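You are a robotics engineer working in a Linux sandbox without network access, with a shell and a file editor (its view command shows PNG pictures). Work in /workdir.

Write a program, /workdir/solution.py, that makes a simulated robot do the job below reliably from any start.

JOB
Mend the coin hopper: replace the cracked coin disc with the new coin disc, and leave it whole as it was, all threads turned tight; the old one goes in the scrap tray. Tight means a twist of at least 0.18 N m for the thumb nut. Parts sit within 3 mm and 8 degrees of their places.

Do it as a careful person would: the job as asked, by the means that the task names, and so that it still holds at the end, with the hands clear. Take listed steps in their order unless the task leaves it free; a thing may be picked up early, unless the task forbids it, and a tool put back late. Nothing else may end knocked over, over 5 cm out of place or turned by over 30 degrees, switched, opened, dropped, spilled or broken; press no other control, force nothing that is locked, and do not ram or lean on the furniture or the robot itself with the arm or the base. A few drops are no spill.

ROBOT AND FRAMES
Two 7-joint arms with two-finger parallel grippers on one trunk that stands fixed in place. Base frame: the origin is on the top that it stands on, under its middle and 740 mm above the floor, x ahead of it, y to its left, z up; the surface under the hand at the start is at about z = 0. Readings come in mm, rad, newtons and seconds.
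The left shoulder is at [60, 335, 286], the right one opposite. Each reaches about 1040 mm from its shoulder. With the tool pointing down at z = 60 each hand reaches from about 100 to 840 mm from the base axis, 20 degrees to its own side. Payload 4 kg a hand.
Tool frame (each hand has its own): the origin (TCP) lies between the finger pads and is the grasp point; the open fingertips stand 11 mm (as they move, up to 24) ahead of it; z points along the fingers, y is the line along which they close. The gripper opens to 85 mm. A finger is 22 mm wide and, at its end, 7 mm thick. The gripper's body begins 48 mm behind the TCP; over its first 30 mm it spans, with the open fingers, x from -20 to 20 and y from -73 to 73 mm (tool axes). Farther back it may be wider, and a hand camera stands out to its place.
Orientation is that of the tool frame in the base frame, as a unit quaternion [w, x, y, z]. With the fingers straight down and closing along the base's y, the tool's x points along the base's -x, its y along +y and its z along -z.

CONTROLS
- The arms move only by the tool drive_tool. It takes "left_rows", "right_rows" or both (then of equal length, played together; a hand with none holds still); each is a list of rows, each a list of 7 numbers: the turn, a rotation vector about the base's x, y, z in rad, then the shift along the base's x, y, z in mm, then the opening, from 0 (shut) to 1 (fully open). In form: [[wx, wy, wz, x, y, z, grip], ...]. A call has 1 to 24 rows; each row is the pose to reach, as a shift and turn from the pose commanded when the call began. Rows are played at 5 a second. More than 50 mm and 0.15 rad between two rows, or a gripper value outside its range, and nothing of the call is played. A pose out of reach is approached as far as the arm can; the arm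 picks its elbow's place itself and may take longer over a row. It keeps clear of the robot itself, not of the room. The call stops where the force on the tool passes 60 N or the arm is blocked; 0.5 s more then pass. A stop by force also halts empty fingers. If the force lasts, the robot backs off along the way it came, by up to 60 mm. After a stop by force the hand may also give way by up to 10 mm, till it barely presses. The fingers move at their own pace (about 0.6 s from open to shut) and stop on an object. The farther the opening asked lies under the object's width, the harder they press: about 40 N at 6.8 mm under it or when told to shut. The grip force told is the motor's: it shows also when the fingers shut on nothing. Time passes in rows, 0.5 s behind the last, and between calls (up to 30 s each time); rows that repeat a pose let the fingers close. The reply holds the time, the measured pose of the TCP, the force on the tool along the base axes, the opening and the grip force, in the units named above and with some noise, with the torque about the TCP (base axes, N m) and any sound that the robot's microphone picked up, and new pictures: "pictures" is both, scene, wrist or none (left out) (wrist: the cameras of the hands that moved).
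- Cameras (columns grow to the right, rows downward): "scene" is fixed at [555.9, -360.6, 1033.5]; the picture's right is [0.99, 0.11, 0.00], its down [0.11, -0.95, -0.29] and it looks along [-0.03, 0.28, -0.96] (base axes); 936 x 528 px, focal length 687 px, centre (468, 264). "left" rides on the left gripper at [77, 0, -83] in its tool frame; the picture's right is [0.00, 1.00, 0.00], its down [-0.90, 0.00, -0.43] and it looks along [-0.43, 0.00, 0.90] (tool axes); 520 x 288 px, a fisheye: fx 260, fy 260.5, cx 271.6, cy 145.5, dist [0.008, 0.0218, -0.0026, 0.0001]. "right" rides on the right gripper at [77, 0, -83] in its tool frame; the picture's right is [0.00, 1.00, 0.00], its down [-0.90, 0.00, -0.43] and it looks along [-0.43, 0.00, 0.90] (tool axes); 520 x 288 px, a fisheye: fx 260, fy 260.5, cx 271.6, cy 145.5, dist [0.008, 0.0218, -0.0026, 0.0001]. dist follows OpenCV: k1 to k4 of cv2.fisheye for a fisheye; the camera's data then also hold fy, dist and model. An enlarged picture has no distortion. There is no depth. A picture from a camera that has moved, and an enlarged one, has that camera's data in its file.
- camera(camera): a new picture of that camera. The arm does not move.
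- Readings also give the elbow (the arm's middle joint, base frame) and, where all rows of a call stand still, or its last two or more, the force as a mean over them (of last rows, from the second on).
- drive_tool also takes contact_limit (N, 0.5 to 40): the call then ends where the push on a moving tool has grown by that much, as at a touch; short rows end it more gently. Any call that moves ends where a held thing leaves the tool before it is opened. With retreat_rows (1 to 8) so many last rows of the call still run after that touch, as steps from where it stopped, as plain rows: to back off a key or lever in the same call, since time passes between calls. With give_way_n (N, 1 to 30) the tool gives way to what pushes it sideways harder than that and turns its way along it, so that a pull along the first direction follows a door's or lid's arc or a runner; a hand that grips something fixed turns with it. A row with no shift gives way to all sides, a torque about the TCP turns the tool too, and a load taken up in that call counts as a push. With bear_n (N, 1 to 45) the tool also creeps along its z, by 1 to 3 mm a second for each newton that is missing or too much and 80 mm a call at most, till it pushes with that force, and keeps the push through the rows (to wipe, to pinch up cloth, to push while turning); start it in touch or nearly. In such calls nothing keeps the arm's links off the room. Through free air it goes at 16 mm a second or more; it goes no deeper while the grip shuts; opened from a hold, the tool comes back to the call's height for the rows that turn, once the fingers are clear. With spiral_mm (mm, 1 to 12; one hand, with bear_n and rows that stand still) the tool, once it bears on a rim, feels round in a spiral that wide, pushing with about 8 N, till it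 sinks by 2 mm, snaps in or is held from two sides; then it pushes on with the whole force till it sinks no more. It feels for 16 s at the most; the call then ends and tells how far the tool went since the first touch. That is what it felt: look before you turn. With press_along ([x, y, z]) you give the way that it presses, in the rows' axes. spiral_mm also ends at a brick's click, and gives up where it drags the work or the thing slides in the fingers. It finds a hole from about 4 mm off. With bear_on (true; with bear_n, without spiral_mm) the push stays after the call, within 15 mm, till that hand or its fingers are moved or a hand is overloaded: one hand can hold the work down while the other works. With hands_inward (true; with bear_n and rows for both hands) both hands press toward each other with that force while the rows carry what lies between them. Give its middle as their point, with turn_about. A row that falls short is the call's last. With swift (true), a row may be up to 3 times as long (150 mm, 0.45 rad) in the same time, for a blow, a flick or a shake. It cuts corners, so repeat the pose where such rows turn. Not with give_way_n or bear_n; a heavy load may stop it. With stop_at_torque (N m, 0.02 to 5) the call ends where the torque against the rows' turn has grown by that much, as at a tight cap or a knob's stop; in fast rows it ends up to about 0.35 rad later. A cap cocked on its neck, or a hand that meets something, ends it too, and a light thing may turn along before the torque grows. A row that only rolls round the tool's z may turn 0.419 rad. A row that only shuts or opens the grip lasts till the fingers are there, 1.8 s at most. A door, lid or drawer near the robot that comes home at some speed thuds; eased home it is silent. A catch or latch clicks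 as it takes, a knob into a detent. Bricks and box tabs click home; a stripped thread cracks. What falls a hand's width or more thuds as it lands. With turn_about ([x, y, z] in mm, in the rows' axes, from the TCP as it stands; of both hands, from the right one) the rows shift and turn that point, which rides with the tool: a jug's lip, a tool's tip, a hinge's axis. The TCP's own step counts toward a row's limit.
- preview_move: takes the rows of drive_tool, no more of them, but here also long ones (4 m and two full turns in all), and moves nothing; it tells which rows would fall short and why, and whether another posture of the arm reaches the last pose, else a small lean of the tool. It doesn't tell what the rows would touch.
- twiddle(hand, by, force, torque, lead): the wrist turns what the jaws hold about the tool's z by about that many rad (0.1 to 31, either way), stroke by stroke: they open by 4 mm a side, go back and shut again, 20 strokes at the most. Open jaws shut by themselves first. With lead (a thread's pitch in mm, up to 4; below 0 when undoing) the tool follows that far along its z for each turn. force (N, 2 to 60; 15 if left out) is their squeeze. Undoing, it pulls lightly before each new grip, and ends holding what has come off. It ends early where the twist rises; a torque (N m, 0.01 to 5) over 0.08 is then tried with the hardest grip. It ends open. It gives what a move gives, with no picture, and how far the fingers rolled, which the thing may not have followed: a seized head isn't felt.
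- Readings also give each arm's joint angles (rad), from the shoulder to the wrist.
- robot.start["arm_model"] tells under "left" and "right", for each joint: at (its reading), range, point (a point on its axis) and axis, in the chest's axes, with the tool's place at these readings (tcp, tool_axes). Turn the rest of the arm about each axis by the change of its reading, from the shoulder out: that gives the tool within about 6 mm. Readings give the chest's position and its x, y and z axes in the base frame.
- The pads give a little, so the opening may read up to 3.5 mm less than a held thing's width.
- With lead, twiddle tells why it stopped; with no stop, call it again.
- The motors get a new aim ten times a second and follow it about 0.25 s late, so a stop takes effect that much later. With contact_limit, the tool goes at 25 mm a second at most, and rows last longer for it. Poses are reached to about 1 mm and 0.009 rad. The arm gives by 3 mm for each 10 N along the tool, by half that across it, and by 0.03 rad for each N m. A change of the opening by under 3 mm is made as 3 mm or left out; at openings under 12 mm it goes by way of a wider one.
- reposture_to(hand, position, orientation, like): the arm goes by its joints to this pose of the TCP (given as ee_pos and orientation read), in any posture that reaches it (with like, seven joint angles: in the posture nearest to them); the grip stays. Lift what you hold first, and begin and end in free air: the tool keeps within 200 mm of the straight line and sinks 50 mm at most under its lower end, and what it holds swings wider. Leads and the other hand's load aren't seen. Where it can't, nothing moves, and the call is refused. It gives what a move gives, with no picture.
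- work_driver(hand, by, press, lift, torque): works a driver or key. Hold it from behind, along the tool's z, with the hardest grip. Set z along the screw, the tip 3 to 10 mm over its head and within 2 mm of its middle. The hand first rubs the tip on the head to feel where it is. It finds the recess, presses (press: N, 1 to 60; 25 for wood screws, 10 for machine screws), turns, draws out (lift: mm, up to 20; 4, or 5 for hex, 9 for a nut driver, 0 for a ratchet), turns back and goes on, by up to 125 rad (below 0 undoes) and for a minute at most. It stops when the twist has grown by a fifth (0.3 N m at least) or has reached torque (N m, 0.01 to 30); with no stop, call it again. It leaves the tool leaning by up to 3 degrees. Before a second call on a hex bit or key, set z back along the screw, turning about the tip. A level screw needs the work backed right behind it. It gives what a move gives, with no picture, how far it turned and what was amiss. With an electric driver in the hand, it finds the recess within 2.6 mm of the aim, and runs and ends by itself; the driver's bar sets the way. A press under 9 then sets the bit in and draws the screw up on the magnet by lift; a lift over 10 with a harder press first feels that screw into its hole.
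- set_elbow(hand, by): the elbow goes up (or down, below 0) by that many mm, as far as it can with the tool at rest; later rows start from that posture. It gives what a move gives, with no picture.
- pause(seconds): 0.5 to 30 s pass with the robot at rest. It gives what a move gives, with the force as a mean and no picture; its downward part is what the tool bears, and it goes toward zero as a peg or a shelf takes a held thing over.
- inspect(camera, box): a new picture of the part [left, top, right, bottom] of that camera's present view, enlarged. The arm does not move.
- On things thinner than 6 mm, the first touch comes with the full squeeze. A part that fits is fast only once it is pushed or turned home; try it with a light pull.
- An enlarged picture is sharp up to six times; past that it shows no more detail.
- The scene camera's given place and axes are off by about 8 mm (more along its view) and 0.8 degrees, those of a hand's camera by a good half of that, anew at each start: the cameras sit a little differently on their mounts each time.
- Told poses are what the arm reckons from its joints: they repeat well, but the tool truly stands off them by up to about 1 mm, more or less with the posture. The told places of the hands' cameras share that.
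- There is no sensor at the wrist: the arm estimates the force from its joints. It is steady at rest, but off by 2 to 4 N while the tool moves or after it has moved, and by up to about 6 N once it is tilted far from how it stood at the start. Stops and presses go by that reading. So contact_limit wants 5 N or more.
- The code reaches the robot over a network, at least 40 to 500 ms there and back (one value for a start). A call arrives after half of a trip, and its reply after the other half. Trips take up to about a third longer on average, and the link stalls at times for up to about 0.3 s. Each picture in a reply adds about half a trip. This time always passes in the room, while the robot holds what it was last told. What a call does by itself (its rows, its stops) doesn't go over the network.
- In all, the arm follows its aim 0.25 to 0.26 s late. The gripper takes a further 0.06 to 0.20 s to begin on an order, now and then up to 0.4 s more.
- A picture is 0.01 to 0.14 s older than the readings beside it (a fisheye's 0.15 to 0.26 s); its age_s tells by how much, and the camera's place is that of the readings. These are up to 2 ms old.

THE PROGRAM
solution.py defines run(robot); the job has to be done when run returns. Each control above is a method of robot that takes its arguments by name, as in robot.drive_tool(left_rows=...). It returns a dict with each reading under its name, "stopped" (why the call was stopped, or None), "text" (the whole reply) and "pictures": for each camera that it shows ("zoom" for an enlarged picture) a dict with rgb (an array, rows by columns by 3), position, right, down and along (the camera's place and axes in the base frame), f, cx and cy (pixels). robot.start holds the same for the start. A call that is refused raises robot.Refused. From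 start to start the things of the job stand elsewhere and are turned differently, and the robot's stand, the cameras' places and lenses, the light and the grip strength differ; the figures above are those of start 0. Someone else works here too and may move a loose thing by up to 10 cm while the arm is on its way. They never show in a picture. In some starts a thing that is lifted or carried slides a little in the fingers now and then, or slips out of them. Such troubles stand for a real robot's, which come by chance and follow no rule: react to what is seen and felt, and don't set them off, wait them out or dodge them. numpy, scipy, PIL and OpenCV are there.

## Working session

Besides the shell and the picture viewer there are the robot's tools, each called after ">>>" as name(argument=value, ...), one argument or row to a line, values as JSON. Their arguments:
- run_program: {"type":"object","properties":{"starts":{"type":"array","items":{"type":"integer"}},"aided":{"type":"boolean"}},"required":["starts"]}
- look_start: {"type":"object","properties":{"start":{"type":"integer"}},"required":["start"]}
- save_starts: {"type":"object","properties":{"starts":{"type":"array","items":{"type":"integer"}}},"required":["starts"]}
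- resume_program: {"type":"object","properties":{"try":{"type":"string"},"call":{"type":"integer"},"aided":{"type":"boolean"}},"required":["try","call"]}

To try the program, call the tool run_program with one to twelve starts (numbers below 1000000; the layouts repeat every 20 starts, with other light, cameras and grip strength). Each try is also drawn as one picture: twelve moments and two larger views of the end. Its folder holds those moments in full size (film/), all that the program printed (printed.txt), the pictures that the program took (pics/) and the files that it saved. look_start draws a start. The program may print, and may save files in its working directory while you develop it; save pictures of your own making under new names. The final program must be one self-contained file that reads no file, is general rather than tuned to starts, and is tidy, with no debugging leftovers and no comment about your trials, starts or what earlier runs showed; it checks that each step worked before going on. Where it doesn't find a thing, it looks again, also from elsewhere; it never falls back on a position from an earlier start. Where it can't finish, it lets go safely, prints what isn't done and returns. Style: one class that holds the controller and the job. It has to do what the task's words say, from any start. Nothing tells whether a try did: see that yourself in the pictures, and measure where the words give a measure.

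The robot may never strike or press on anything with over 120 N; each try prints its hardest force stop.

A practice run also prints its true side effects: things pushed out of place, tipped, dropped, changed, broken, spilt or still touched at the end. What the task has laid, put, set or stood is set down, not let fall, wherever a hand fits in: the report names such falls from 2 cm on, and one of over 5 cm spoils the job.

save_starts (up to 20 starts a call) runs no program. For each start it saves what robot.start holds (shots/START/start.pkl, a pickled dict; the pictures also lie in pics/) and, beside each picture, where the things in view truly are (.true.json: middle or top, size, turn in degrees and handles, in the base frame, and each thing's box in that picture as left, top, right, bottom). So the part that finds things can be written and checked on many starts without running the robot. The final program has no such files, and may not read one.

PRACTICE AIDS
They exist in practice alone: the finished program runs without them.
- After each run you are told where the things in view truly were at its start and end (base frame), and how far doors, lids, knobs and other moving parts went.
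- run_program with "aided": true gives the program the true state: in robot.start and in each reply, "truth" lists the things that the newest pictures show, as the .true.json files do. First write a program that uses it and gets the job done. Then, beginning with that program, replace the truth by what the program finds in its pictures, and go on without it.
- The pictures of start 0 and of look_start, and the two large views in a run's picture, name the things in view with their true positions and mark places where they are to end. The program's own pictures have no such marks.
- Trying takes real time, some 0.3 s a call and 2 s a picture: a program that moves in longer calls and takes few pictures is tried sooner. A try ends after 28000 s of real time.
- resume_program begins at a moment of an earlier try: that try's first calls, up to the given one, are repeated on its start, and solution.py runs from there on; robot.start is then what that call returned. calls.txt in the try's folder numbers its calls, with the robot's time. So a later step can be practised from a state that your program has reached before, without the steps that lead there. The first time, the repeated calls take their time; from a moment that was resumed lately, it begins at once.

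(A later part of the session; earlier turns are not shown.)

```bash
        nut.pose = raised(nut.seat, max(0, nut.pose[2, 3] - SEAT["nut"] - 0.6))
        self.descend(arm, self.grip_on_stud(nut, roll))

    def unscrew(self, nut):
        arm = self.main
        half = self.stroke_plan(arm, nut)[0]
        self.reach_for_nut(nut, -half)
        while True:
            self.stroke(arm, 2 * half, 0)
            self.check_grip(arm, nut)
            nut.pose = raised(nut.pose, PITCH * 2 * half / TURN)
            turns = (nut.pose - nut.seat)[2, 3] / PITCH
            if turns > THREAD_TURNS - 0.3 and not self.holds_fast(arm):
                break
            if turns > THREAD_TURNS + 2:
                raise InterruptedError(f"the {nut.name} doesn't come off")
            self.swing_back(arm, nut, -half)
        arm.held, arm.hold, nut.seated = nut, inv(grip_on(nut, 0, 0, 1)), False
        self.slide(arm, raised(arm.pose, 14))

    def start_nut(self, nut):
        """Set a held nut on its stud and turn it till the thread has taken."""
        arm = self.main
        half = self.stroke_plan(arm, nut)[0]
        tool = upright_poses(arm, [nut.seat[:3, 3]], [half])[0]
        self.bring_over(arm, [frame(nut.seat[:3, 3], yaw_of(tool @ arm.hold))], 30)
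        self.check_hold(arm, 0.05)
        rest = nut.seat[:3, 3] + THREAD_TURNS * PITCH * UP
        self.enter(arm, shifted(tool @ arm.hold, rest - (tool @ arm.hold)[:3, 3]),
                   STUD_TOP - rest[2])
        for _ in range(3):
            self.stroke(arm, -2 * half, 0, 1 + PITCH * 2 * half / TURN)
            if self.holds_fast(arm):
                nut.pose, nut.seated, arm.held = frame(rest - UP * PITCH * half / TURN), True, None
                return
            self.slide(arm, raised(arm.pose, -10), 3, contact_limit=7)
            self.stroke(arm, 2 * half, 0, 0)
        raise InterruptedError(f"the thread of the {nut.name} doesn't take")

    def tighten(self, nut):
        """Run a nut down with a light grip, then turn it on till it resists hard enough."""
        arm = self.main
        half = self.stroke_plan(arm, nut)[0]
        if gap(arm.pose, self.grip_on_stud(nut, 0)) > 6:
            self.reach_for_nut(nut, half)
        self.swing_back(arm, nut, half)
        for _ in range(math.ceil((THREAD_TURNS + 2) * TURN / (2 * half))):
            self.stroke(arm, -2 * half, nut.width - 5)
            self.check_grip(arm, nut)
            nut.pose = raised(nut.seat, max(0, (nut.pose - nut.seat)[2, 3] - PITCH * 2 * half / TURN))
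            low = (nut.pose - nut.seat)[2, 3] < 1.2 * PITCH
            if low and self.twist_borne(arm, nut) > 0.6 * TIGHT:
                break
            self.swing_back(arm, nut, half)
        self.swing_back(arm, nut, 0.5)
        for _ in range(8):
            self.stroke(arm, -0.2, 0)
            if self.twist_borne(arm, nut) > 1.6 * TIGHT:
                self.slide(arm, raised(arm.pose, HOVER))
                return
        raise InterruptedError(f"the {nut.name} doesn't get tight")

    def twist_borne(self, arm, nut):
        """The twist with which a nut resists the gripping hand: the torque that goes on opening."""
        self.read(self.robot.pause(seconds=0.8))
        gripping = arm.torque[2]
        self.set_jaws(arm, nut.opening)
        self.read(self.robot.pause(seconds=0.6))
        return gripping - arm.torque[2]

    # ------------------------------------------------------------ picking and placing

    def take(self, part, arms, tilts=(0,), places=()):
        """Pick a part up so that it can be put at one of the places; gives the arm, if any can."""
        for _ in range(6):
            arm, grip = self.choose_grip(part, arms, tilts, places)
            if arm is None:
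                return None
            expected = part.pose
            self.make_way(arm, expected @ grip)
            if not arm.calibrated:
                self.calibrate(arm, part)
            self.travel(arm, raised(part.pose @ grip, HOVER), part.opening)
            if not self.measure(part, arm.name, 3 if part.seated else 14):
                if part.seated:
                    raise InterruptedError(f"the {part.name} isn't seen on the hopper")
                self.find(part)
            elif gap(expected, part.pose) < 10 and norm(turn_between(expected, part.pose)) < 0.2:
                break
        else:
            raise InterruptedError(f"the {part.name} isn't where it was seen")
        self.descend(arm, part.pose @ grip)
        self.set_jaws(arm, 0)
        self.check_grip(arm, part)
        arm.held, arm.hold = part, inv(arm.pose) @ part.pose
        if part.seated:
            self.lift_off(arm, part)
        else:
            self.slide(arm, raised(arm.pose, 42 if self.lies_in_tray(part) else 25), 20)
        return arm

    def lift_off(self, arm, part):
        """Draw a part straight up from the hopper, noting exactly where it sat."""
        if part.kind != "bowl":
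            for mate in (self.things.new, self.things.old, self.things.stirrer, self.things.cap):
                if part is self.things.cap or mate is part:
                    mate.seat = frame((*part.pose[:2, 3], SEAT[mate.kind]), yaw_of(mate.seat))
        start = arm.pose
        self.slide(arm, raised(start, 18), 4)
        part.seated = False
        self.slide(arm, raised(start, self.entry_height(part) + 14), 14)
        self.check_hold(arm, 0.6)

    def choose_grip(self, part, arms, tilts, places):
        best = (np.inf, None, None)
        skip = self.assembly() if part.seated else [part]
        for arm in arms:
            for tilt in tilts:
                grips = np.array([grip_on(part, spin, tilt, side) for spin in part.spins
                                  for side in ((1, -1) if part.aside else (1,))])
                lift = self.entry_height(part) + 14 if part.seated else 0
                costs = self.dip_costs(arm, part.pose @ grips, part.opening, skip, max(HOVER, lift))
                costs += 30 * abs(tilt) + 12 * (arm is not self.main)
                if costs.min() >= best[0]:
                    continue
                if len(places) > 4:
                    costs += self.place_costs(arm, part, inv(grips[0]), places).min()
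                elif places:
                    costs += [self.place_costs(arm, part, inv(grip), places).min() for grip in grips]
                if costs.min() < best[0]:
                    best = (costs.min(), arm, grips[costs.argmin()])
        return best[1:]

    def place_costs(self, arm, part, hold, places):
        on_hopper = places[0][2, 3] > 30
        skip = [part, *self.assembly()] if on_hopper else [part]
        lift = self.entry_height(part) + 12 if on_hopper else 0
        return self.dip_costs(arm, np.array(places) @ inv(hold), part.opening, skip, max(HOVER, lift))

    def dip_costs(self, arm, poses, opening, skip, lift):
        """The cost of coming straight down to each of some poses."""
        return np.maximum(self.costs(arm, poses, opening, skip=skip),
                          self.costs(arm, raised(poses, lift), opening, skip=skip))

    def best_place(self, arm, places, extra=0):
        costs = self.place_costs(arm, arm.held, arm.hold, places) + extra
        rolls = coordinates_of(arm, np.array(places) @ inv(arm.hold))[:, 3]
        costs += 0.5 * np.abs(rolls - self.coordinates(arm)[3])
        if not np.isfinite(costs.min()):
            raise InterruptedError(f"the {arm.held.name} can't be put down as it is held")
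        return places[costs.argmin()]

    def bring_over(self, arm, places, height):
        place = self.best_place(arm, places)
        self.make_way(arm, place @ inv(arm.hold))
        self.travel(arm, raised(place @ inv(arm.hold), height))
        return place

    def set_aside(self, arm, taker):
        """Set the held part down on a free place of the bench, in easy reach of the next taker."""
        part, hopper = arm.held, self.things.hopper
        points = self.on_bench(grid(500, 30), part.shape.radius + 50)
        solids = self.solids([part]) + [placed(block(ORIGIN, (-63, -63, 0), (63, 63, 35)),
                                               self.things.tray.pose)]
        away = norm(points - hopper.pose[:3, 3], axis=1) / 60
        for worker in (arm, taker):
            radius = norm((points - worker.shoulder)[:, :2], axis=1)
            away += (np.maximum(0, np.abs(radius - 490) - 120) / 40) ** 2
        roomy = distance(solids, points + 10 * UP) > min(part.shape.radius, 52) + 40
        order = np.argsort(np.where(roomy, away, np.inf))[:min(60, roomy.sum())]
        heading = yaw_of(arm.pose @ arm.hold) - self.coordinates(arm)[[0, 3]].sum()
        places = [frame(point, heading + math.atan2(*(point - arm.shoulder)[1::-1]) + roll)
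                  for point in points[order] for roll in np.arange(-2.4, 2.5, 0.6)]
        room = distance(solids, np.array([carry(place, outline(part)) for place in places])).min(1)
        extra = np.repeat(away[order], 9) + (np.maximum(0, 60 - room) / 12) ** 2
        place = self.best_place(arm, places, np.where(room > 25, extra, np.inf))
        self.bring_over(arm, [place], 25)
        self.set_down(arm, place)

    def set_down(self, arm, place):
        part = arm.held
        self.check_hold(arm, 0.6)
        goal = place @ inv(arm.hold)
        self.slide(arm, raised(goal, 9), 12, contact_limit=9)
        for depth, limit in ((4, 6), (8, 9)):
            touched = self.slide(arm, raised(goal, -depth), 4, contact_limit=limit)["stopped"]
            if touched and (arm.pose - goal)[2, 3] < 3:
                break
        else:
            raise InterruptedError(f"the {part.name} doesn't come to rest where it should")
        self.release(arm)
        part.pose = frame((*part.pose[:2, 3], place[2, 3]), yaw_of(part.pose))
        if not self.measure(part, arm.name, 8):
            self.find(part)

    def release(self, arm):
        part, arm.held = arm.held, None
        part.pose = arm.pose @ arm.hold
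        self.set_jaws(arm, part.opening)
        self.slide(arm, raised(arm.pose, HOVER), 22, rest=2)

    def descend(self, arm, goal):
        """Bring the open fingers down round a part, feeling for anything in the way."""
        self.slide(arm, raised(goal, 28), rest=1)
        for limit in (8, 12):
            if not self.slide(arm, goal, 5, contact_limit=limit)["stopped"]:
                return self.settle(arm, goal, 0.6)
        raise InterruptedError("the fingers met something on their way down")

    def check_grip(self, arm, part):
        if not part.width - 3 < arm.width < part.width + 3:
            raise InterruptedError(f"the fingers aren't on the {part.name} as they should be")

    def check_hold(self, arm, most_lean):
        """Measure how the held part lies in the fingers."""
        part = arm.held
        view = self.zoom(arm.name, arm.pose @ arm.hold, part, 6)
        tool = view.told @ inv(arm.mount)
        freedom = (2, 2, 3, 0.03, 0.03, 0.1 if part.shape.period else 1e-5)
        found = fit(view, part.shape, tool @ arm.hold, freedom, 2)
        if found.share < 0.6:
            pivots = [tool @ frame((0, 0, 18)) @ motion([0, 0, 0, 0, angle, 0]) @ frame((0, 0, -18))
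                      @ arm.hold for angle in np.arange(-0.6, 0.61, 0.1)]
            poses = [turned for pose in pivots for turned in turned_copies(part.shape, pose, 0.2)]
            offsets = grid(12, 1.5)[:, [0, 2, 1]] @ tool[:3, :3].T
            found = max([found] + [fit(view, part.shape, pose, freedom, 2)
                                   for pose in search(view, part.shape, poses, offsets, 1.5)],
                        key=lambda result: result.share)
        if found.share < 0.45:
            raise InterruptedError(f"the {part.name} isn't seen in the fingers")
        slid = gap(arm.hold, inv(tool) @ found.pose)
        arm.hold = inv(tool) @ found.pose
        if lean_of(found.pose) > most_lean or (most_lean < 0.1 and slid > 3):
            raise InterruptedError(f"the {part.name} has slid in the fingers")

    # ------------------------------------------------------------ troubles

    def recover(self):
        """Free the hands, and find whatever has gone astray."""
        for arm in self.arms.values():
            if arm.held is None and arm.opening < 30:
                self.set_jaws(arm, 35)
            if arm.pose[2, 3] < 160:
                self.slide(arm, raised(arm.pose, min(60, 165 - arm.pose[2, 3])), 15)
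            if arm.held is not None:
                self.set_aside(arm, self.main)
        for part in self.parts() if self.main else ():
            if part.pose is None and part is not self.things.new:
                self.find(part)

    def let_go(self):
        """End safely: nothing held, and the hands lifted clear."""
        for action in (self.recover, self.withdraw) if self.main else ():
            try:
                action()
            except (InterruptedError, RuntimeError, self.robot.Refused) as trouble:
                print(f"Trouble: {trouble}.")

    # ------------------------------------------------------------ looking

    def picture(self, camera):
        reply = self.robot.camera(camera=camera)
        return self.view_of(camera, reply["pictures"][camera])

    def view_of(self, camera, picture):
        view = make_view(picture, self.cameras[camera].correction)
        if camera in self.arms:
            arm = self.arms[camera]
            view.hidden = finger_blocks(view.told @ inv(arm.mount), arm.width)
        return view

    def zoom(self, camera, pose, thing, margin):
        """An enlarged picture of a thing at a pose, or None if that lies out of the camera's view."""
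        lens = self.cameras[camera].lens
        told = self.arms[camera].pose @ self.arms[camera].mount if camera in self.arms else lens.told
        points = carry(pose, thing.shape.edges[::3, :3])
        points = (points[:, None] + margin * np.vstack([np.eye(3), -np.eye(3)])).reshape(-1, 3)
        pixels = project(lens, points, told @ self.cameras[camera].correction)
        if inside(lens, pixels).mean() < 0.4:
            return None
        size = np.array(lens.rgb.shape[1::-1])
        box = np.r_[np.maximum(pixels.min(0) - 3, 0), np.minimum(pixels.max(0) + 4, size - 1)]
        reply = self.robot.inspect(camera=camera, box=[int(value) for value in box])
        return self.view_of(camera, reply["pictures"]["zoom"])

    def sight(self, thing, camera, pose, reach, freedom=LYING):
        """A close look for a thing within some reach of a pose: the view and the fit, if good."""
        view, shape = self.zoom(camera, pose, thing, reach + 3), thing.shape
        if view is None:
            return None, None
        for arm in self.arms.values():
            if arm.held is not None:
                view.hidden += [placed(solid, arm.pose @ arm.hold) for solid in arm.held.bulk]
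        freedom = (*freedom[:5], freedom[5] if shape.period else 1e-5)
        step = max(min(shape.step, 2), 1.5 / pixels_per_mm(view, pose[:3, 3]))
        heights = (-6, 0, 6) if freedom[2] > 1 else (0,)
        poses = [raised(turned, height) for height in heights
                 for turned in turned_copies(shape, pose, reach / min(shape.radius, 100))]
        found = max((fit(view, shape, start, freedom, 1.3 * step)
                     for start in search(view, shape, poses, grid(reach, step), step)),
                    key=lambda result: result.share)
        return view, found if found.share > 0.55 and found.shown > 0.25 else None

    def measure(self, thing, camera, reach, freedom=LYING):
        found = self.sight(thing, camera, thing.pose, reach, freedom)[1]
        if found:
            thing.pose = found.pose
        return found is not None

    def spot(self, thing, camera, view, places):
        """Look for a thing among places in a wide picture, and make sure of it in a close one."""
        shape, step = thing.shape, max(3, thing.shape.step)
        poses = turned_copies(shape, frame(yaw=0 if thing.pose is None else yaw_of(thing.pose)))
        for pose in search(view, shape, poses, coloured_places(view, shape, places), step, 3, 40):
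            found = self.sight(thing, camera, pose, 9)[1]
            if found:
                thing.pose, thing.seen_by = found.pose, camera
                return True
        return False

    def spot_leaflet(self, camera, view):
        leaflet, hopper = self.things.leaflet, self.things.hopper
        fits = [fit(view, leaflet.shape, pose, LYING, 7) for yaw in (0, TURN / 2)
                for pose in search(view, leaflet.shape,
                                   turned_copies(leaflet.shape, hopper.pose @ frame(yaw=yaw)
                                                 @ frame((0, 170, 0)), 0.4), grid(200, 5), 5)]
        best = max(fits, key=lambda result: result.share * result.shown)
        if best.share > 0.5 and best.shown > 0.4:
            leaflet.pose, leaflet.seen_by = best.pose, camera
        return leaflet.pose is not None

    def bench_places(self, thing):
        """Where on the bench a thing could lie, beside all that is known to be there."""
        places = self.on_bench(grid(750, 3), 0)
        others = [thing, *self.assembly()[1:]]
        return places[distance(self.solids(others), places + 8 * UP) > 6]

    def on_bench(self, offsets, margin):
        within = ((offsets[:, :2] > BENCH[0] + margin) & (offsets[:, :2] < BENCH[1] - margin)).all(1)
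        return carry(self.things.hopper.pose, offsets[within])

    def find(self, thing):
        """Search the bench for a thing: from where the hand is, from the scene, then from above."""
        arm, hopper = self.main, self.things.hopper
        places = self.bench_places(thing)
        posts = self.on_bench(grid(500, 220), 120)
        last = (hopper.pose if thing.pose is None else thing.pose)[:3, 3] * (1, 1, 0)
        posts = [None, last, *posts[np.argsort(norm(posts - last, axis=1))]]
        for number, post in enumerate(posts):
            if post is not None:
                pose = self.vantage(arm, post, 240)
                if pose is None:
                    continue
                self.make_way(arm, pose)
                self.travel(arm, pose, FULL_OPENING)
            for camera in (arm.name, "scene") if number < 4 else (arm.name,):
                if self.spot(thing, camera, self.picture(camera), places):
                    return
        raise RuntimeError(f"the {thing.name} can't be found")

    def vantage(self, arm, point, height, rolls=np.arange(-2.4, 2.5, 0.8), aside=0):
        """A pose from which the hand camera has a good view of a point, if there is one."""
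        points = [point + offset + UP * height * share
                  for offset in grid(200, 40) for share in (1, 0.8, 1.25)]
        poses = upright_poses(arm, points, rolls)
        seen = np.array([carry(inv(pose), point) for pose in poses])
        ahead, across = ((seen[:, :2] - (77, 0)) / (seen[:, 2:] + 83)).T
        costs = ((ahead + 0.3) / 0.22) ** 2 + ((across - aside) / 0.2) ** 2 \
            + 8 * np.abs(seen[:, 2] / height - 1) + self.costs(arm, poses, FULL_OPENING)
        costs[(ahead > -0.08) | (ahead < -0.95) | (np.abs(across) > 0.85)] = np.inf
        return poses[costs.argmin()] if np.isfinite(costs.min()) else None

    def calibrate(self, arm, thing):
        """Find how the hand camera truly sits, from views of one thing with the hand rolled round."""
        camera, sightings = self.cameras[arm.name], []
        way = -1 if self.coordinates(arm)[3] < 0 else 1
        views = ((2.2, 1.0, 0.15), (0.75, 0.65, -0.15), (-0.75, 1.0, -0.15), (-2.2, 0.65, 0.15))
        for roll, share, aside in views:
            pose = self.vantage(arm, thing.pose[:3, 3] + UP * thing.shape.height * 0.7, 170 * share,
                                way * roll + np.array([0, -0.35, 0.35]), aside)
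            if pose is None:
                continue
            self.make_way(arm, pose)
            self.travel(arm, pose, FULL_OPENING)
            view, found = self.sight(thing, arm.name, thing.pose, 16 if sightings else 50, LOOSE)
            if found:
                sightings.append((view.told, inv(view.pose) @ found.pose))
                camera.correction, thing.pose, misfit = solve_hand_eye(sightings, thing.pose, thing.shape)
        if len(sightings) < 2 or misfit > 6:
            raise InterruptedError(f"the views of the {thing.name} are too few or don't agree")
        arm.calibrated = True

    # ------------------------------------------------------------ keeping clear

    def parts(self):
        return [thing for thing in vars(self.things).values() if thing.width]

    def assembly(self):
        return [self.things.hopper] + [part for part in self.parts() if part.seated]

    def other(self, arm):
        return self.arms["left" if arm.name == "right" else "right"]

    def solids(self, skip=()):
        """All that stands on the bench, but for what is skipped or held."""
        skip = [thing.name for thing in (*skip, *(arm.held for arm in self.arms.values())) if thing]
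        solids = self.trunk + [placed(solid, thing.pose) for thing in vars(self.things).values()
                               if thing.pose is not None and thing.name not in skip
                               for solid in thing.bulk]
        if self.things.leaflet.pose is not None:
            (left, _), (right, back) = BENCH
            solids.append(block(self.things.hopper.pose, (left - 50, back, 0),
                                (right + 50, back + 60, 900)))
        return solids

    def arm_solids(self, arm):
        wrist = carry(arm.pose, (0, 0, -HAND))
        return [rod(arm.shoulder, arm.elbow, 52), rod(arm.elbow, wrist, 52)] \
            + [block(arm.pose, ball[:3], ball[:3], ball[3]) for ball in hand_balls(arm.width)]

    def clearance(self, arm, poses, solids, opening, swings=(-0.5, 0.5), load=()):
        """The room round arm, hand and load; the fingers and the load need less than the rest."""
        middles, radii = body_balls(arm, poses, opening, swings, load)
        room = distance(solids, middles) - radii
        room = np.where(radii > 20, np.minimum(room, middles[..., 2] - radii + 10), 1.6 * room)
        return room.min(1)

    def costs(self, arm, poses, opening=36, swings=(-0.5, 0.5), skip=()):
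        """How awkward poses are: cramped, near the end of the reach or far rolled."""
        reach = reach_left(arm, poses)
        costs = np.full(len(poses), np.inf)
        if (reach > 0).any():
            poses = poses[reach > 0]
            room = self.clearance(arm, poses, self.solids(skip), opening, swings)
            rolls = coordinates_of(arm, poses)[:, 3]
            costs[reach > 0] = np.where(room > 2, (np.maximum(0, 45 - room) / 9) ** 2, np.inf) \
                + (np.maximum(0, 45 - reach[reach > 0]) / 18) ** 2 + (rolls / 2) ** 2
        return costs

    def make_way(self, arm, pose):
        """Have the other arm keep away from a pose that this one is to take."""
        other = self.other(arm)
        poses = np.array([pose, raised(pose, 120)])
        if other.pose[2, 3] < 250 or self.clearance(arm, poses, self.arm_solids(other), 60).min() < 70:
            self.park(other, pose[:3, 3])

    def park(self, arm, *busy):
        """Lift an arm out of the way of the other's work on the hopper and at other places."""
        other, things = self.other(arm), self.things
        places = [thing.pose[:3, 3] for thing in (things.first_nut, things.second_nut, things.new,
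                                                  things.tray) if thing.pose is not None]
        work = upright_poses(other, [place * (1, 1, 0) + 150 * UP for place in (*places, *busy)], [0])
        work = body_balls(other, work, 60, (-0.8, 0.8))[0][:, [10, 13, 15, 17, 19, 25]].reshape(-1, 3)
        now = self.coordinates(arm)
        poses = poses_at(arm, np.array([(bearing, radius, 400, np.clip(now[3], -2.6, 2.6), 0, 0)
                                        for bearing in np.arange(-1.5, 1.55, 0.1)
                                        for radius in (230, 290, 360)]))
        middles = body_balls(arm, poses, arm.opening, (0,))[0]
        apart = norm(middles[:, :, None] - work, axis=-1).min((1, 2))
        costs = self.costs(arm, poses, arm.opening) + (np.maximum(0, 330 - apart) / 40) ** 2 \
            + norm(poses[:, :3, 3] - arm.pose[:3, 3], axis=1) / 200
        self.travel(arm, poses[costs.argmin()])

    def draw_in(self, arm, roll):
        """Lift a hand and draw it in towards its shoulder, which is safe on an unknown bench."""
        now = self.coordinates(arm)
        high = np.array([now[0], min(now[1], 540), 410, *now[3:]])
        self.follow(arm, leg_poses(arm, now, high))
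        self.follow(arm, leg_poses(arm, high, np.array([now[0], 300, 410, roll, 0, 0])), rest=2)

    # ------------------------------------------------------------ moving

    def coordinates(self, arm):
        """The hand's present coordinates; the last joint tells how far round it has rolled."""
        now = coordinates_of(arm, arm.pose[None])[0]
        joint = arm.joints[6] * (1 if arm.name == "right" else -1)
        now[3] = joint + wrap(now[3] - joint)
        return now

    def travel(self, arm, goal, opening=None):
        """Go to a pose through free air, on the lowest way that has room enough."""
        start, end = self.coordinates(arm), coordinates_of(arm, goal[None])[0]
        solids = self.solids() + self.arm_solids(self.other(arm))
        load = carry(arm.hold, outline(arm.held)) if arm.held else ()
        width = max(arm.width, opening or 0)

        def room(poses):
            return np.minimum(self.clearance(arm, poses, solids, width, load=load),
                              20 * reach_left(arm, poses) + 30)

        least = room(np.array([arm.pose, goal])).min()
        best, best_room = None, min(2, least - 3)
        for corners in self.ways(start, end):
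            legs = [leg_poses(arm, *pair) for pair in zip(corners, corners[1:])
                    if np.abs(np.subtract(*pair) * (400, 1, 1, 100, 100, 100)).max() > 0.3]
            poses = np.vstack([[arm.pose], *legs, [goal]])
            found = room(np.vstack([poses, (poses[1:] + poses[:-1]) / 2])).min()
            if found > best_room + 3 * (best is not None):
                best, best_room = legs, found
            if found > min(25, least - 2):
                break
        if best is None:
            raise InterruptedError("there is no clear way for the arm")
        if opening is not None and opening < arm.opening:
            arm.opening = opening
        for leg in best[:-1]:
            self.follow(arm, leg)
        arm.opening = opening or arm.opening
        self.follow(arm, best[-1] if best else [goal], rest=2)

    @staticmethod
    def ways(start, end):
        """Ways between two sets of hand coordinates, as their corners: straight, then ever higher."""
        def lifted(place, height):
            farthest = math.sqrt(max(722 ** 2 - (height + HAND - 286) ** 2, 0))
            radius = min(place[1], farthest + HAND * math.sin(norm(place[4:])))
            return place if height <= place[2] else np.r_[place[0], radius, height, place[3:]]

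        yield [start, end]
        low = max(start[2], end[2])
        for height in [low] + [height for height in (110, 140, 165, 200, 250, 320, 380) if height > low]:
            first, last = lifted(start, height), lifted(end, height)
            yield [start, first, last, end]
            for detour in (-70, 70, -150, 150):
                aside = np.array([0, detour, 0, 0, 0, 0])
                yield [start, first, lifted((first + last) / 2 + aside, height + 1), last, end]

    def follow(self, arm, poses, rest=0):
        """Pass through poses, raising the elbow again wherever rolling the hand has swung it."""
        start, batch = arm.pose, []
        for number, pose in enumerate(poses, 1):
            batch.append(pose)
            if number == len(poses) or len(batch) == 20 or norm(turn_between(start, pose)) > 1.3:
                self.play(arm, batch + [pose] * rest * (number == len(poses)), start)
                start, batch = pose, []
                _, middle, upward, sideways = elbow_circle(arm, arm.pose[None])
                out = arm.elbow - middle[0]
                if abs(out @ sideways[0]) > max(0.45 * out @ upward[0], 50 * norm(upward)):
                    self.read(self.robot.set_elbow(hand=arm.name, by=300))

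    def slide(self, arm, goal, step=42, rest=0, **options):
        """Go straight to a pose."""
        count = math.ceil(max(gap(arm.pose, goal) / step, norm(turn_between(arm.pose, goal)) / 0.13))
        count = min(max(count, 1), 24 - rest)
        poses = between(arm.pose, goal, np.arange(1, count + 1) / count)
        return self.play(arm, poses + [goal] * rest, **options)

    def settle(self, arm, goal, tolerance=0.3):
        """Go to a pose close by, and correct what the arm falls short."""
        for _ in range(3):
            if gap(arm.pose, goal) > tolerance or norm(turn_between(arm.pose, goal)) > tolerance / 60:
                self.slide(arm, goal, 12, rest=2)

    def set_jaws(self, arm, opening):
        arm.opening = opening
        self.drive(arm, [[0] * 6])

    def play(self, arm, poses, start=None, **options):
        start = arm.pose if start is None else start
        return self.drive(arm, [[*turn_between(start, pose), *(pose - start)[:3, 3]]
                                for pose in poses], **options)

    def drive(self, arm, rows, **options):
        """Play rows, and notice a lost part or a stop that wasn't asked for."""
        rows = [[*map(float, row), arm.opening / FULL_OPENING] for row in rows]
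        reply = self.read(self.robot.drive_tool(**{f"{arm.name}_rows": rows}, **options))
        part = arm.held
        if part is not None and arm.width < max(2, part.width - 8):
            arm.held, part.pose = None, None
            raise InterruptedError(f"the {part.name} slipped out of the fingers")
        if reply["stopped"] and not options:
            raise InterruptedError(reply["stopped"])
        return reply

    def read(self, reply):
        for name, arm in self.arms.items():
            w, x, y, z = reply[f"{name}_orientation"]
            arm.pose = motion([*reply[f"{name}_ee_pos"], *Rotation.from_quat([x, y, z, w]).as_rotvec()])
            arm.width, arm.torque = reply[f"{name}_grip_width"], reply[f"{name}_torque"]
            arm.joints, arm.elbow = reply[f"{name}_joint angles"], np.array(reply[f"{name}_elbow"])
        return reply


def run(robot):
    HopperRepair(robot).run()
E
python3 - <<'E'
p='/workdir/src/30_vision.py'; s=open(p).read()
s=s.replace("def search(view, shape, poses, offsets, step, count=3):","def search(view, shape, poses, offsets, step, count=3, apart=0):").replace("< 1.6 * step] = -1","< max(apart, 1.6 * step)] = -1")
s=s.replace("""scores.shape)
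        best.append""","""scores.shape)
        if scores[which, where] < 0 and best:
            break
        best.append""")
open(p,'w').write(s)
E
cat > dev/build.sh <<'E'
#!/bin/bash
# build.sh [tail.py ...] -> solution.py
cd /workdir; cat src/[0-8]*.py "$@" > solution.py; python3 -m py_compile solution.py && wc -l solution.py
E
chmod +x dev/build.sh; dev/build.sh
```

```text
1473 solution.py
```

```bash
cd /workdir && ls && ls src dev runs && wc -l src/* && cat src/00_head.py src/10_geometry.py src/20_shapes.py
```

```text
__pycache__
dev
lay.py
m0.png
m1.png
m12.png
m16.png
m4.png
m8.png
pics
runs
shots
solution.py
src
start0
v.png
dev:
build.sh
dims.py
dl.py
hop_poses.pkl
mont.py
ov.py
t1.py
t2.py
t3.py
t4.py
t5.py
t6.py
t7.py
t8.py
x.sh
xlib.py

runs:
002_start6
003_start0
004_start0
005_start0
006_start0
007_start0
008_start0
008_start14
009_start0
010_start0
011_start0
012_start20
012_start21
012_start22
012_start24
012_start25
012_start28
012_start30
012_start31
012_start32
012_start34
012_start36
012_start37
013_start0

src:
00_head.py
10_geometry.py
20_shapes.py
30_vision.py
40_arm.py
50_job.py
   41 src/00_head.py
   94 src/10_geometry.py
  171 src/20_shapes.py
  200 src/30_vision.py
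  118 src/40_arm.py
  849 src/50_job.py
 1473 total
"""Mend the coin hopper: replace its cracked coin disc and put it together again.

Things are found by fitting models of their edges to pictures. One arm does all work on the
hopper, after calibrating its hand camera there; the other is parked, and helps only with a disc
or tray that the first can't reach. Lengths are in mm, angles in rad and poses are 4x4 matrices.

A step that goes amiss raises InterruptedError and is tried again once the hand is free and every
part is accounted for. RuntimeError ends the job.
"""
import math
from types import SimpleNamespace as Record

import cv2
import numpy as np
from numpy.linalg import inv, norm
from scipy.optimize import least_squares
from scipy.spatial.transform import Rotation

TURN = 2 * math.pi
UP = np.array([0.0, 0.0, 1.0])
ORIGIN = np.eye(4)

# The hopper's x runs through both studs, its y towards the leaflet and the wall behind it.
STUD = 88
SEAT = {"disc": 46, "stirrer": 65, "cap": 80, "bowl": 54, "nut": 58}
PIN_TOP, STUD_TOP, TRAY_FLOOR = 92, 70, 4
PITCH, THREAD_TURNS, TIGHT = 1.0, 6, 0.18
BENCH = np.array([[-630, -380], [630, 450]])
PAGE_LEAN = math.radians(60)

# The arms.
SHOULDER = {"left": (60, 335, 286), "right": (60, -335, 286)}
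UPPER_ARM, FOREARM, HAND = 421, 314, 310
FINGERTIP, FULL_OPENING = 24, 85
DOWN = np.diag([1.0, -1.0, -1.0, 1.0])
HOVER = 45
TILTS = np.radians([0, 12, -12, 22, -22, 31, -31, 40, -40])

# How far a fit may shift and turn a thing: lying on a level top, or seen with a rough camera.
LYING = (4, 4, 0.001, 1e-5, 1e-5, 0.1)
LOOSE = (4, 4, 4, 0.02, 0.02, 0.1)


# ---------------------------------------------------------------- geometry

def frame(position=(0, 0, 0), yaw=0.0):
    """A 4x4 pose, turned about z."""
    return motion([*position, 0, 0, yaw])


def motion(step):
    """A 4x4 pose from a shift and a rotation vector."""
    pose = np.eye(4)
    pose[:3, 3] = step[:3]
    pose[:3, :3] = Rotation.from_rotvec(step[3:]).as_matrix()
    return pose


def carry(pose, points):
    return np.asarray(points, float) @ pose[:3, :3].T + pose[:3, 3]


def shifted(pose, shift):
    return frame(shift) @ pose


def raised(pose, height):
    return shifted(pose, (0, 0, height))


def turn_between(start, end):
    return Rotation.from_matrix(end[:3, :3] @ start[:3, :3].T).as_rotvec()


def gap(first, second):
    return norm(first[:3, 3] - second[:3, 3])


def yaw_of(pose):
    return math.atan2(pose[1, 0] - pose[0, 1], pose[0, 0] + pose[1, 1])


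def lean_of(pose):
    return math.acos(np.clip(pose[2, 2], -1, 1))


def wrap(angle, period=TURN):
    return (angle + period / 2) % period - period / 2


def unit(vectors):
    return vectors / (norm(vectors, axis=-1, keepdims=True) + 1e-9)


def grid(reach, step):
    """Level offsets on a square grid, up to a radius."""
    line = np.arange(-(reach // step), reach // step + 1) * step
    points = np.stack(np.meshgrid(line, line, [0.0]), -1).reshape(-1, 3)
    return points[norm(points, axis=1) <= reach + step / 2]


def block(pose, low, high, round_by=0.0):
    """A box with rounded edges; with no width it is a rod or a ball."""
    low, high = np.array(low, float), np.array(high, float)
    return Record(inverse=inv(pose @ frame((low + high) / 2)), half=(high - low) / 2,
                  radius=round_by, drum=False)


def drum(pose, radius, low, high):
    """A cylinder along the z of a pose."""
    return Record(inverse=inv(pose @ frame((0, 0, (low + high) / 2))),
                  half=np.array([radius, (high - low) / 2]), radius=0.0, drum=True)


def rod(start, end, radius):
    along = np.subtract(end, start)
    swing = unit(np.cross(UP, along)) * math.acos(unit(along)[2])
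    return block(motion([*start, *swing]), (0, 0, 0), (0, 0, norm(along)), radius)


def distance(solids, points):
    """Signed distance from points to the nearest of the solids."""
    least = np.full(points.shape[:-1], 1e3)
    for solid in solids:
        local = np.abs(carry(solid.inverse, points))
        if solid.drum:
            local = np.stack([np.hypot(local[..., 0], local[..., 1]), local[..., 2]], -1)
        over = local - solid.half
        away = norm(np.maximum(over, 0), axis=-1) + np.minimum(over.max(-1), 0)
        least = np.minimum(least, away - solid.radius)
    return least


def placed(solid, pose):
    return Record(**{**vars(solid), "inverse": solid.inverse @ inv(pose)})


# ---------------------------------------------------------------- shapes
# An edge is a row: a point, its tangent, and the way that its wall faces if it is the foot of
# a wall, which shows from that side only. A part's origin is the middle of its underside.

def ring(radius, height, centre=(0, 0), wall=0, spacing=1.5):
    angles = np.linspace(0, TURN, max(24, int(TURN * radius / spacing)), endpoint=False)
    out = np.column_stack([np.cos(angles), np.sin(angles), 0 * angles])
    return np.hstack([out * radius + [*centre, height], np.cross(UP, out), out * wall])


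def line(start, end, wall=0, spacing=1.5):
    along = np.subtract(end, start)
    count = max(3, int(norm(along) / spacing))
    points = start + along * (np.arange(count)[:, None] + 1) / (count + 1)
    rest = np.r_[unit(along), np.cross(unit(along), UP) * wall]
    return np.hstack([points, np.tile(rest, (count, 1))])


def square(half, height, part=1.0, **style):
    side = line((half, -half * part, height), (half, half * part, height), **style)
    return repeated(side, 4)


def repeated(edges, times):
    """Edges copied round the z axis."""
    turns = [frame(yaw=TURN * k / times)[:3, :3] for k in range(times)]
    return np.vstack([(edges.reshape(-1, 3) @ turn.T).reshape(-1, 9) for turn in turns])


def moved(edges, shift):
    return edges + np.r_[shift, np.zeros(6)]


def mirrored(edges):
    return np.vstack([edges, edges * np.tile([1, -1, 1], 3)])


def nut_shape():
    return Record(edges=np.vstack([ring(13.07, 17, spacing=1), ring(3.25, 17, spacing=0.6)]),
                  solids=[drum(ORIGIN, 13, 0, 17)], colour="yellow", period=0,
                  radius=14, height=17, step=1.5, tint=0.2)


def cap_shape():
    edges = [ring(11, 16, spacing=1), ring(8, 19, spacing=1), ring(11, 0, wall=1, spacing=1)]
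    return Record(edges=np.vstack(edges), solids=[drum(ORIGIN, 11, 0, 16), drum(ORIGIN, 8, 0, 19)],
                  colour="yellow", period=0, radius=11, height=19, step=1.5, tint=0.2)


def stirrer_shape():
    blade = np.vstack([mirrored(line((13, 2.45, 11.3), (30, 2.45, 11.3), spacing=0.9)),
                       line((31, -2, 11.3), (31, 2, 11.3), spacing=0.5)])
    edges = [ring(12, 14, spacing=1), ring(12, 0, wall=1, spacing=1),
             square(5.58, 14, spacing=0.9), repeated(blade, 2)]
    solids = [drum(ORIGIN, 12, 0, 14), block(ORIGIN, (-31, -2.4, 2), (31, 2.4, 11.3))]
    return Record(edges=np.vstack(edges), solids=solids, colour="red", period=TURN / 2,
                  radius=31, height=14, step=1.5, tint=0.15)


def disc_shape(colour):
    pocket = np.vstack([ring(11.9, 5, (19, 19)), ring(11.9, 0, (19, 19), wall=-1, spacing=3)])
    edges = [ring(41.5, 5, spacing=2), ring(41.5, 0, wall=1, spacing=4), repeated(pocket, 4),
             ring(12, 19), square(5.58, 19, spacing=0.9)]
    return Record(edges=np.vstack(edges), solids=[drum(ORIGIN, 12, 0, 19)], colour=colour,
                  period=TURN / 4, radius=42, height=19, step=2.5, tint=0.25)


def bowl_shape():
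    ear = [mirrored(line((32, 48.95, 3.5), (99, 12.75, 3.5), spacing=2)),
           line((102, -8, 3.5), (102, 8, 3.5)), line((-28, 50.3, 3.5), (28, 50.3, 3.5), spacing=3),
           ring(4.3, 3.5, (88, 0), spacing=1)]
    edges = [ring(50.42, 54, spacing=3), ring(46.85, 54, spacing=3), repeated(np.vstack(ear), 2)]
    wall = [block(frame(yaw=yaw), (44, -12.5, 6), (48.5, 12.5, 53))
            for yaw in np.arange(12) * TURN / 12]
    return Record(edges=np.vstack(edges), solids=wall, colour="blue", period=TURN / 2,
                  radius=103, height=54, step=3, tint=0.3)


def hopper_shape():
    """The whole hopper, as it looks with bowl and nuts on."""
    bowl, nut = bowl_shape(), nut_shape()
    nuts = repeated(moved(nut.edges[::2], (STUD, 0, SEAT["nut"])), 2)
    edges = [moved(bowl.edges, (0, 0, SEAT["bowl"])), nuts,
             moved(cap_shape().edges[::2], (0, 0, SEAT["cap"]))]
    solids = [placed(solid, frame((0, 0, SEAT["bowl"]))) for solid in bowl.solids] \
        + [drum(frame((x, 0, SEAT["nut"])), 13, 0, 17) for x in (-STUD, STUD)]
    return Record(edges=np.vstack(edges), solids=solids, colour="blue", period=TURN / 2,
                  radius=110, height=108, step=3, tint=0.3)


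def tray_shape():
    edges = [square(62.5, 34, 0.88, spacing=3), square(62.5, 0, 0.88, wall=1, spacing=3)]
    return Record(edges=np.vstack(edges), solids=[], colour="red", period=TURN / 4,
                  radius=88, height=35, step=3, tint=0.25)


def leaflet_shape():
    """The outline and ruling of the leaflet's page, which leans back from its front foot."""
    strokes = [((x, 0), (x, 304)) for x in (-210, 210)] \
        + [((x, 8), (x, 277)) for x in (-101, 0, 101)] \
        + [((-210, y), (210, y)) for y in (0, 304)] + [((-202, 143.5), (202, 143.5))] \
        + [((113, y), (188, y)) for y in (50.5, 89.7)] \
        + [((x, 50), (x, 90)) for x in (113.3, 188.3)] \
        + [((-101, 218), (0, 189)), ((0, 210), (101, 181.5)), ((101, 200.5), (202, 172))]
    edges = np.vstack([line((*a, 0), (*b, 0), spacing=9) for a, b in strokes])
    edges = carry(motion([0, 0, 0, PAGE_LEAN, 0, 0]), edges.reshape(-1, 3)).reshape(-1, 9)
    return Record(edges=edges, solids=[], colour=None, period=TURN, radius=260, height=265, step=5)


def make_things():
    """The things of the job.

    bulk is the room that one takes. The rest tells how it is gripped: the height of the
    fingertips over its underside, the jaws' opening round it and on it, and their turns about it.
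    """
    all_round = np.arange(24) * TURN / 24

    def thing(name, kind, shape, bulk, tips=0, opening=0, width=0, spins=all_round, aside=0):
        return Record(name=name, kind=kind, shape=shape, bulk=bulk, tips=tips, opening=opening,
                      width=width, spins=spins, aside=aside, pose=None, seat=None, seated=False,
                      seen_by=None)

    def nut(name):
        return thing(name, "nut", nut_shape(), [drum(ORIGIN, 14, 0, 17)], 9.5, 35, 27)

    def disc(name, colour):
        bulk = [drum(ORIGIN, 42, 0, 5), drum(ORIGIN, 12, 0, 19)]
        return thing(name, "disc", disc_shape(colour), bulk, 7.5, 36, 24)

    stirrer = stirrer_shape()
    page = motion([0, 0, 0, PAGE_LEAN, 0, 0])
    return Record(
        hopper=thing("hopper", "hopper", hopper_shape(),
                     [block(ORIGIN, (-108, -58, 0), (108, 58, 55)),
                      block(ORIGIN, (-125, -70, 0), (125, 70, 25)),
                      drum(ORIGIN, 7, 0, PIN_TOP)]
                     + [drum(frame((x, 0, 0)), 3, 0, STUD_TOP) for x in (-STUD, STUD)]),
        leaflet=thing("leaflet", "leaflet", leaflet_shape(),
                      [block(page, (-212, 0, -4), (212, 307, 2)),
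                       block(ORIGIN, (-212, 0, 0), (212, 195, 3))]),
        tray=thing("scrap tray", "tray", tray_shape(),
                   [block(frame(yaw=yaw), (59, -63, 0), (63, 63, 35))
                    for yaw in np.arange(4) * TURN / 4]),
        new=disc("new coin disc", "white"), old=disc("cracked coin disc", "tan"),
        stirrer=thing("stirrer", "stirrer", stirrer, stirrer.solids, 3, 36, 24, (0, TURN / 2)),
        cap=thing("spindle cap", "cap", cap_shape(), [drum(ORIGIN, 11, 0, 19)], 3, 35, 22),
        bowl=thing("bowl", "bowl", bowl_shape(),
                   [drum(ORIGIN, 51, 0, 54), block(ORIGIN, (-102, -16, 0), (102, 16, 4)),
                    block(ORIGIN, (-72, -40, 0), (72, 40, 4))], 37, 22, 5, (0, TURN / 2), 48.6),
        first_nut=nut("first thumb nut"), second_nut=nut("second thumb nut"))


def grip_on(part, spin, tilt, side):
    """A tool pose in a part's axes; tilted, the pads' lower corners take the grip."""
    tips = part.tips + 11 * abs(math.sin(tilt))
    return frame((0, 0, tips), spin) @ DOWN @ frame((9.5 * math.sin(tilt), side * part.aside, 0)) \
        @ motion([0, 0, 0, 0, tilt, 0]) @ frame((0, 0, -FINGERTIP))


def outline(part):
    """Points round a part, in its own axes."""
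    if part.kind == "bowl":
        ears = [(x, y, 0) for x in (-102, 102) for y in (-11, 11)] \
            + [(x, y, 0) for x in (-66, 66) for y in (-31, 0, 31)]
        return np.vstack([ring(51, 0, spacing=20)[::2, :3], ring(51, 54, spacing=20)[::2, :3], ears])
    if part.kind == "stirrer":
        return np.vstack([ring(12, 0)[::6, :3], [(x, 0, 2) for x in (-31, -20, 20, 31)]])
    points = ring(part.shape.radius, 0, spacing=20)[::2, :3]
    return np.vstack([points, points[::2] / 2, [(0, 0, 0)]])
```

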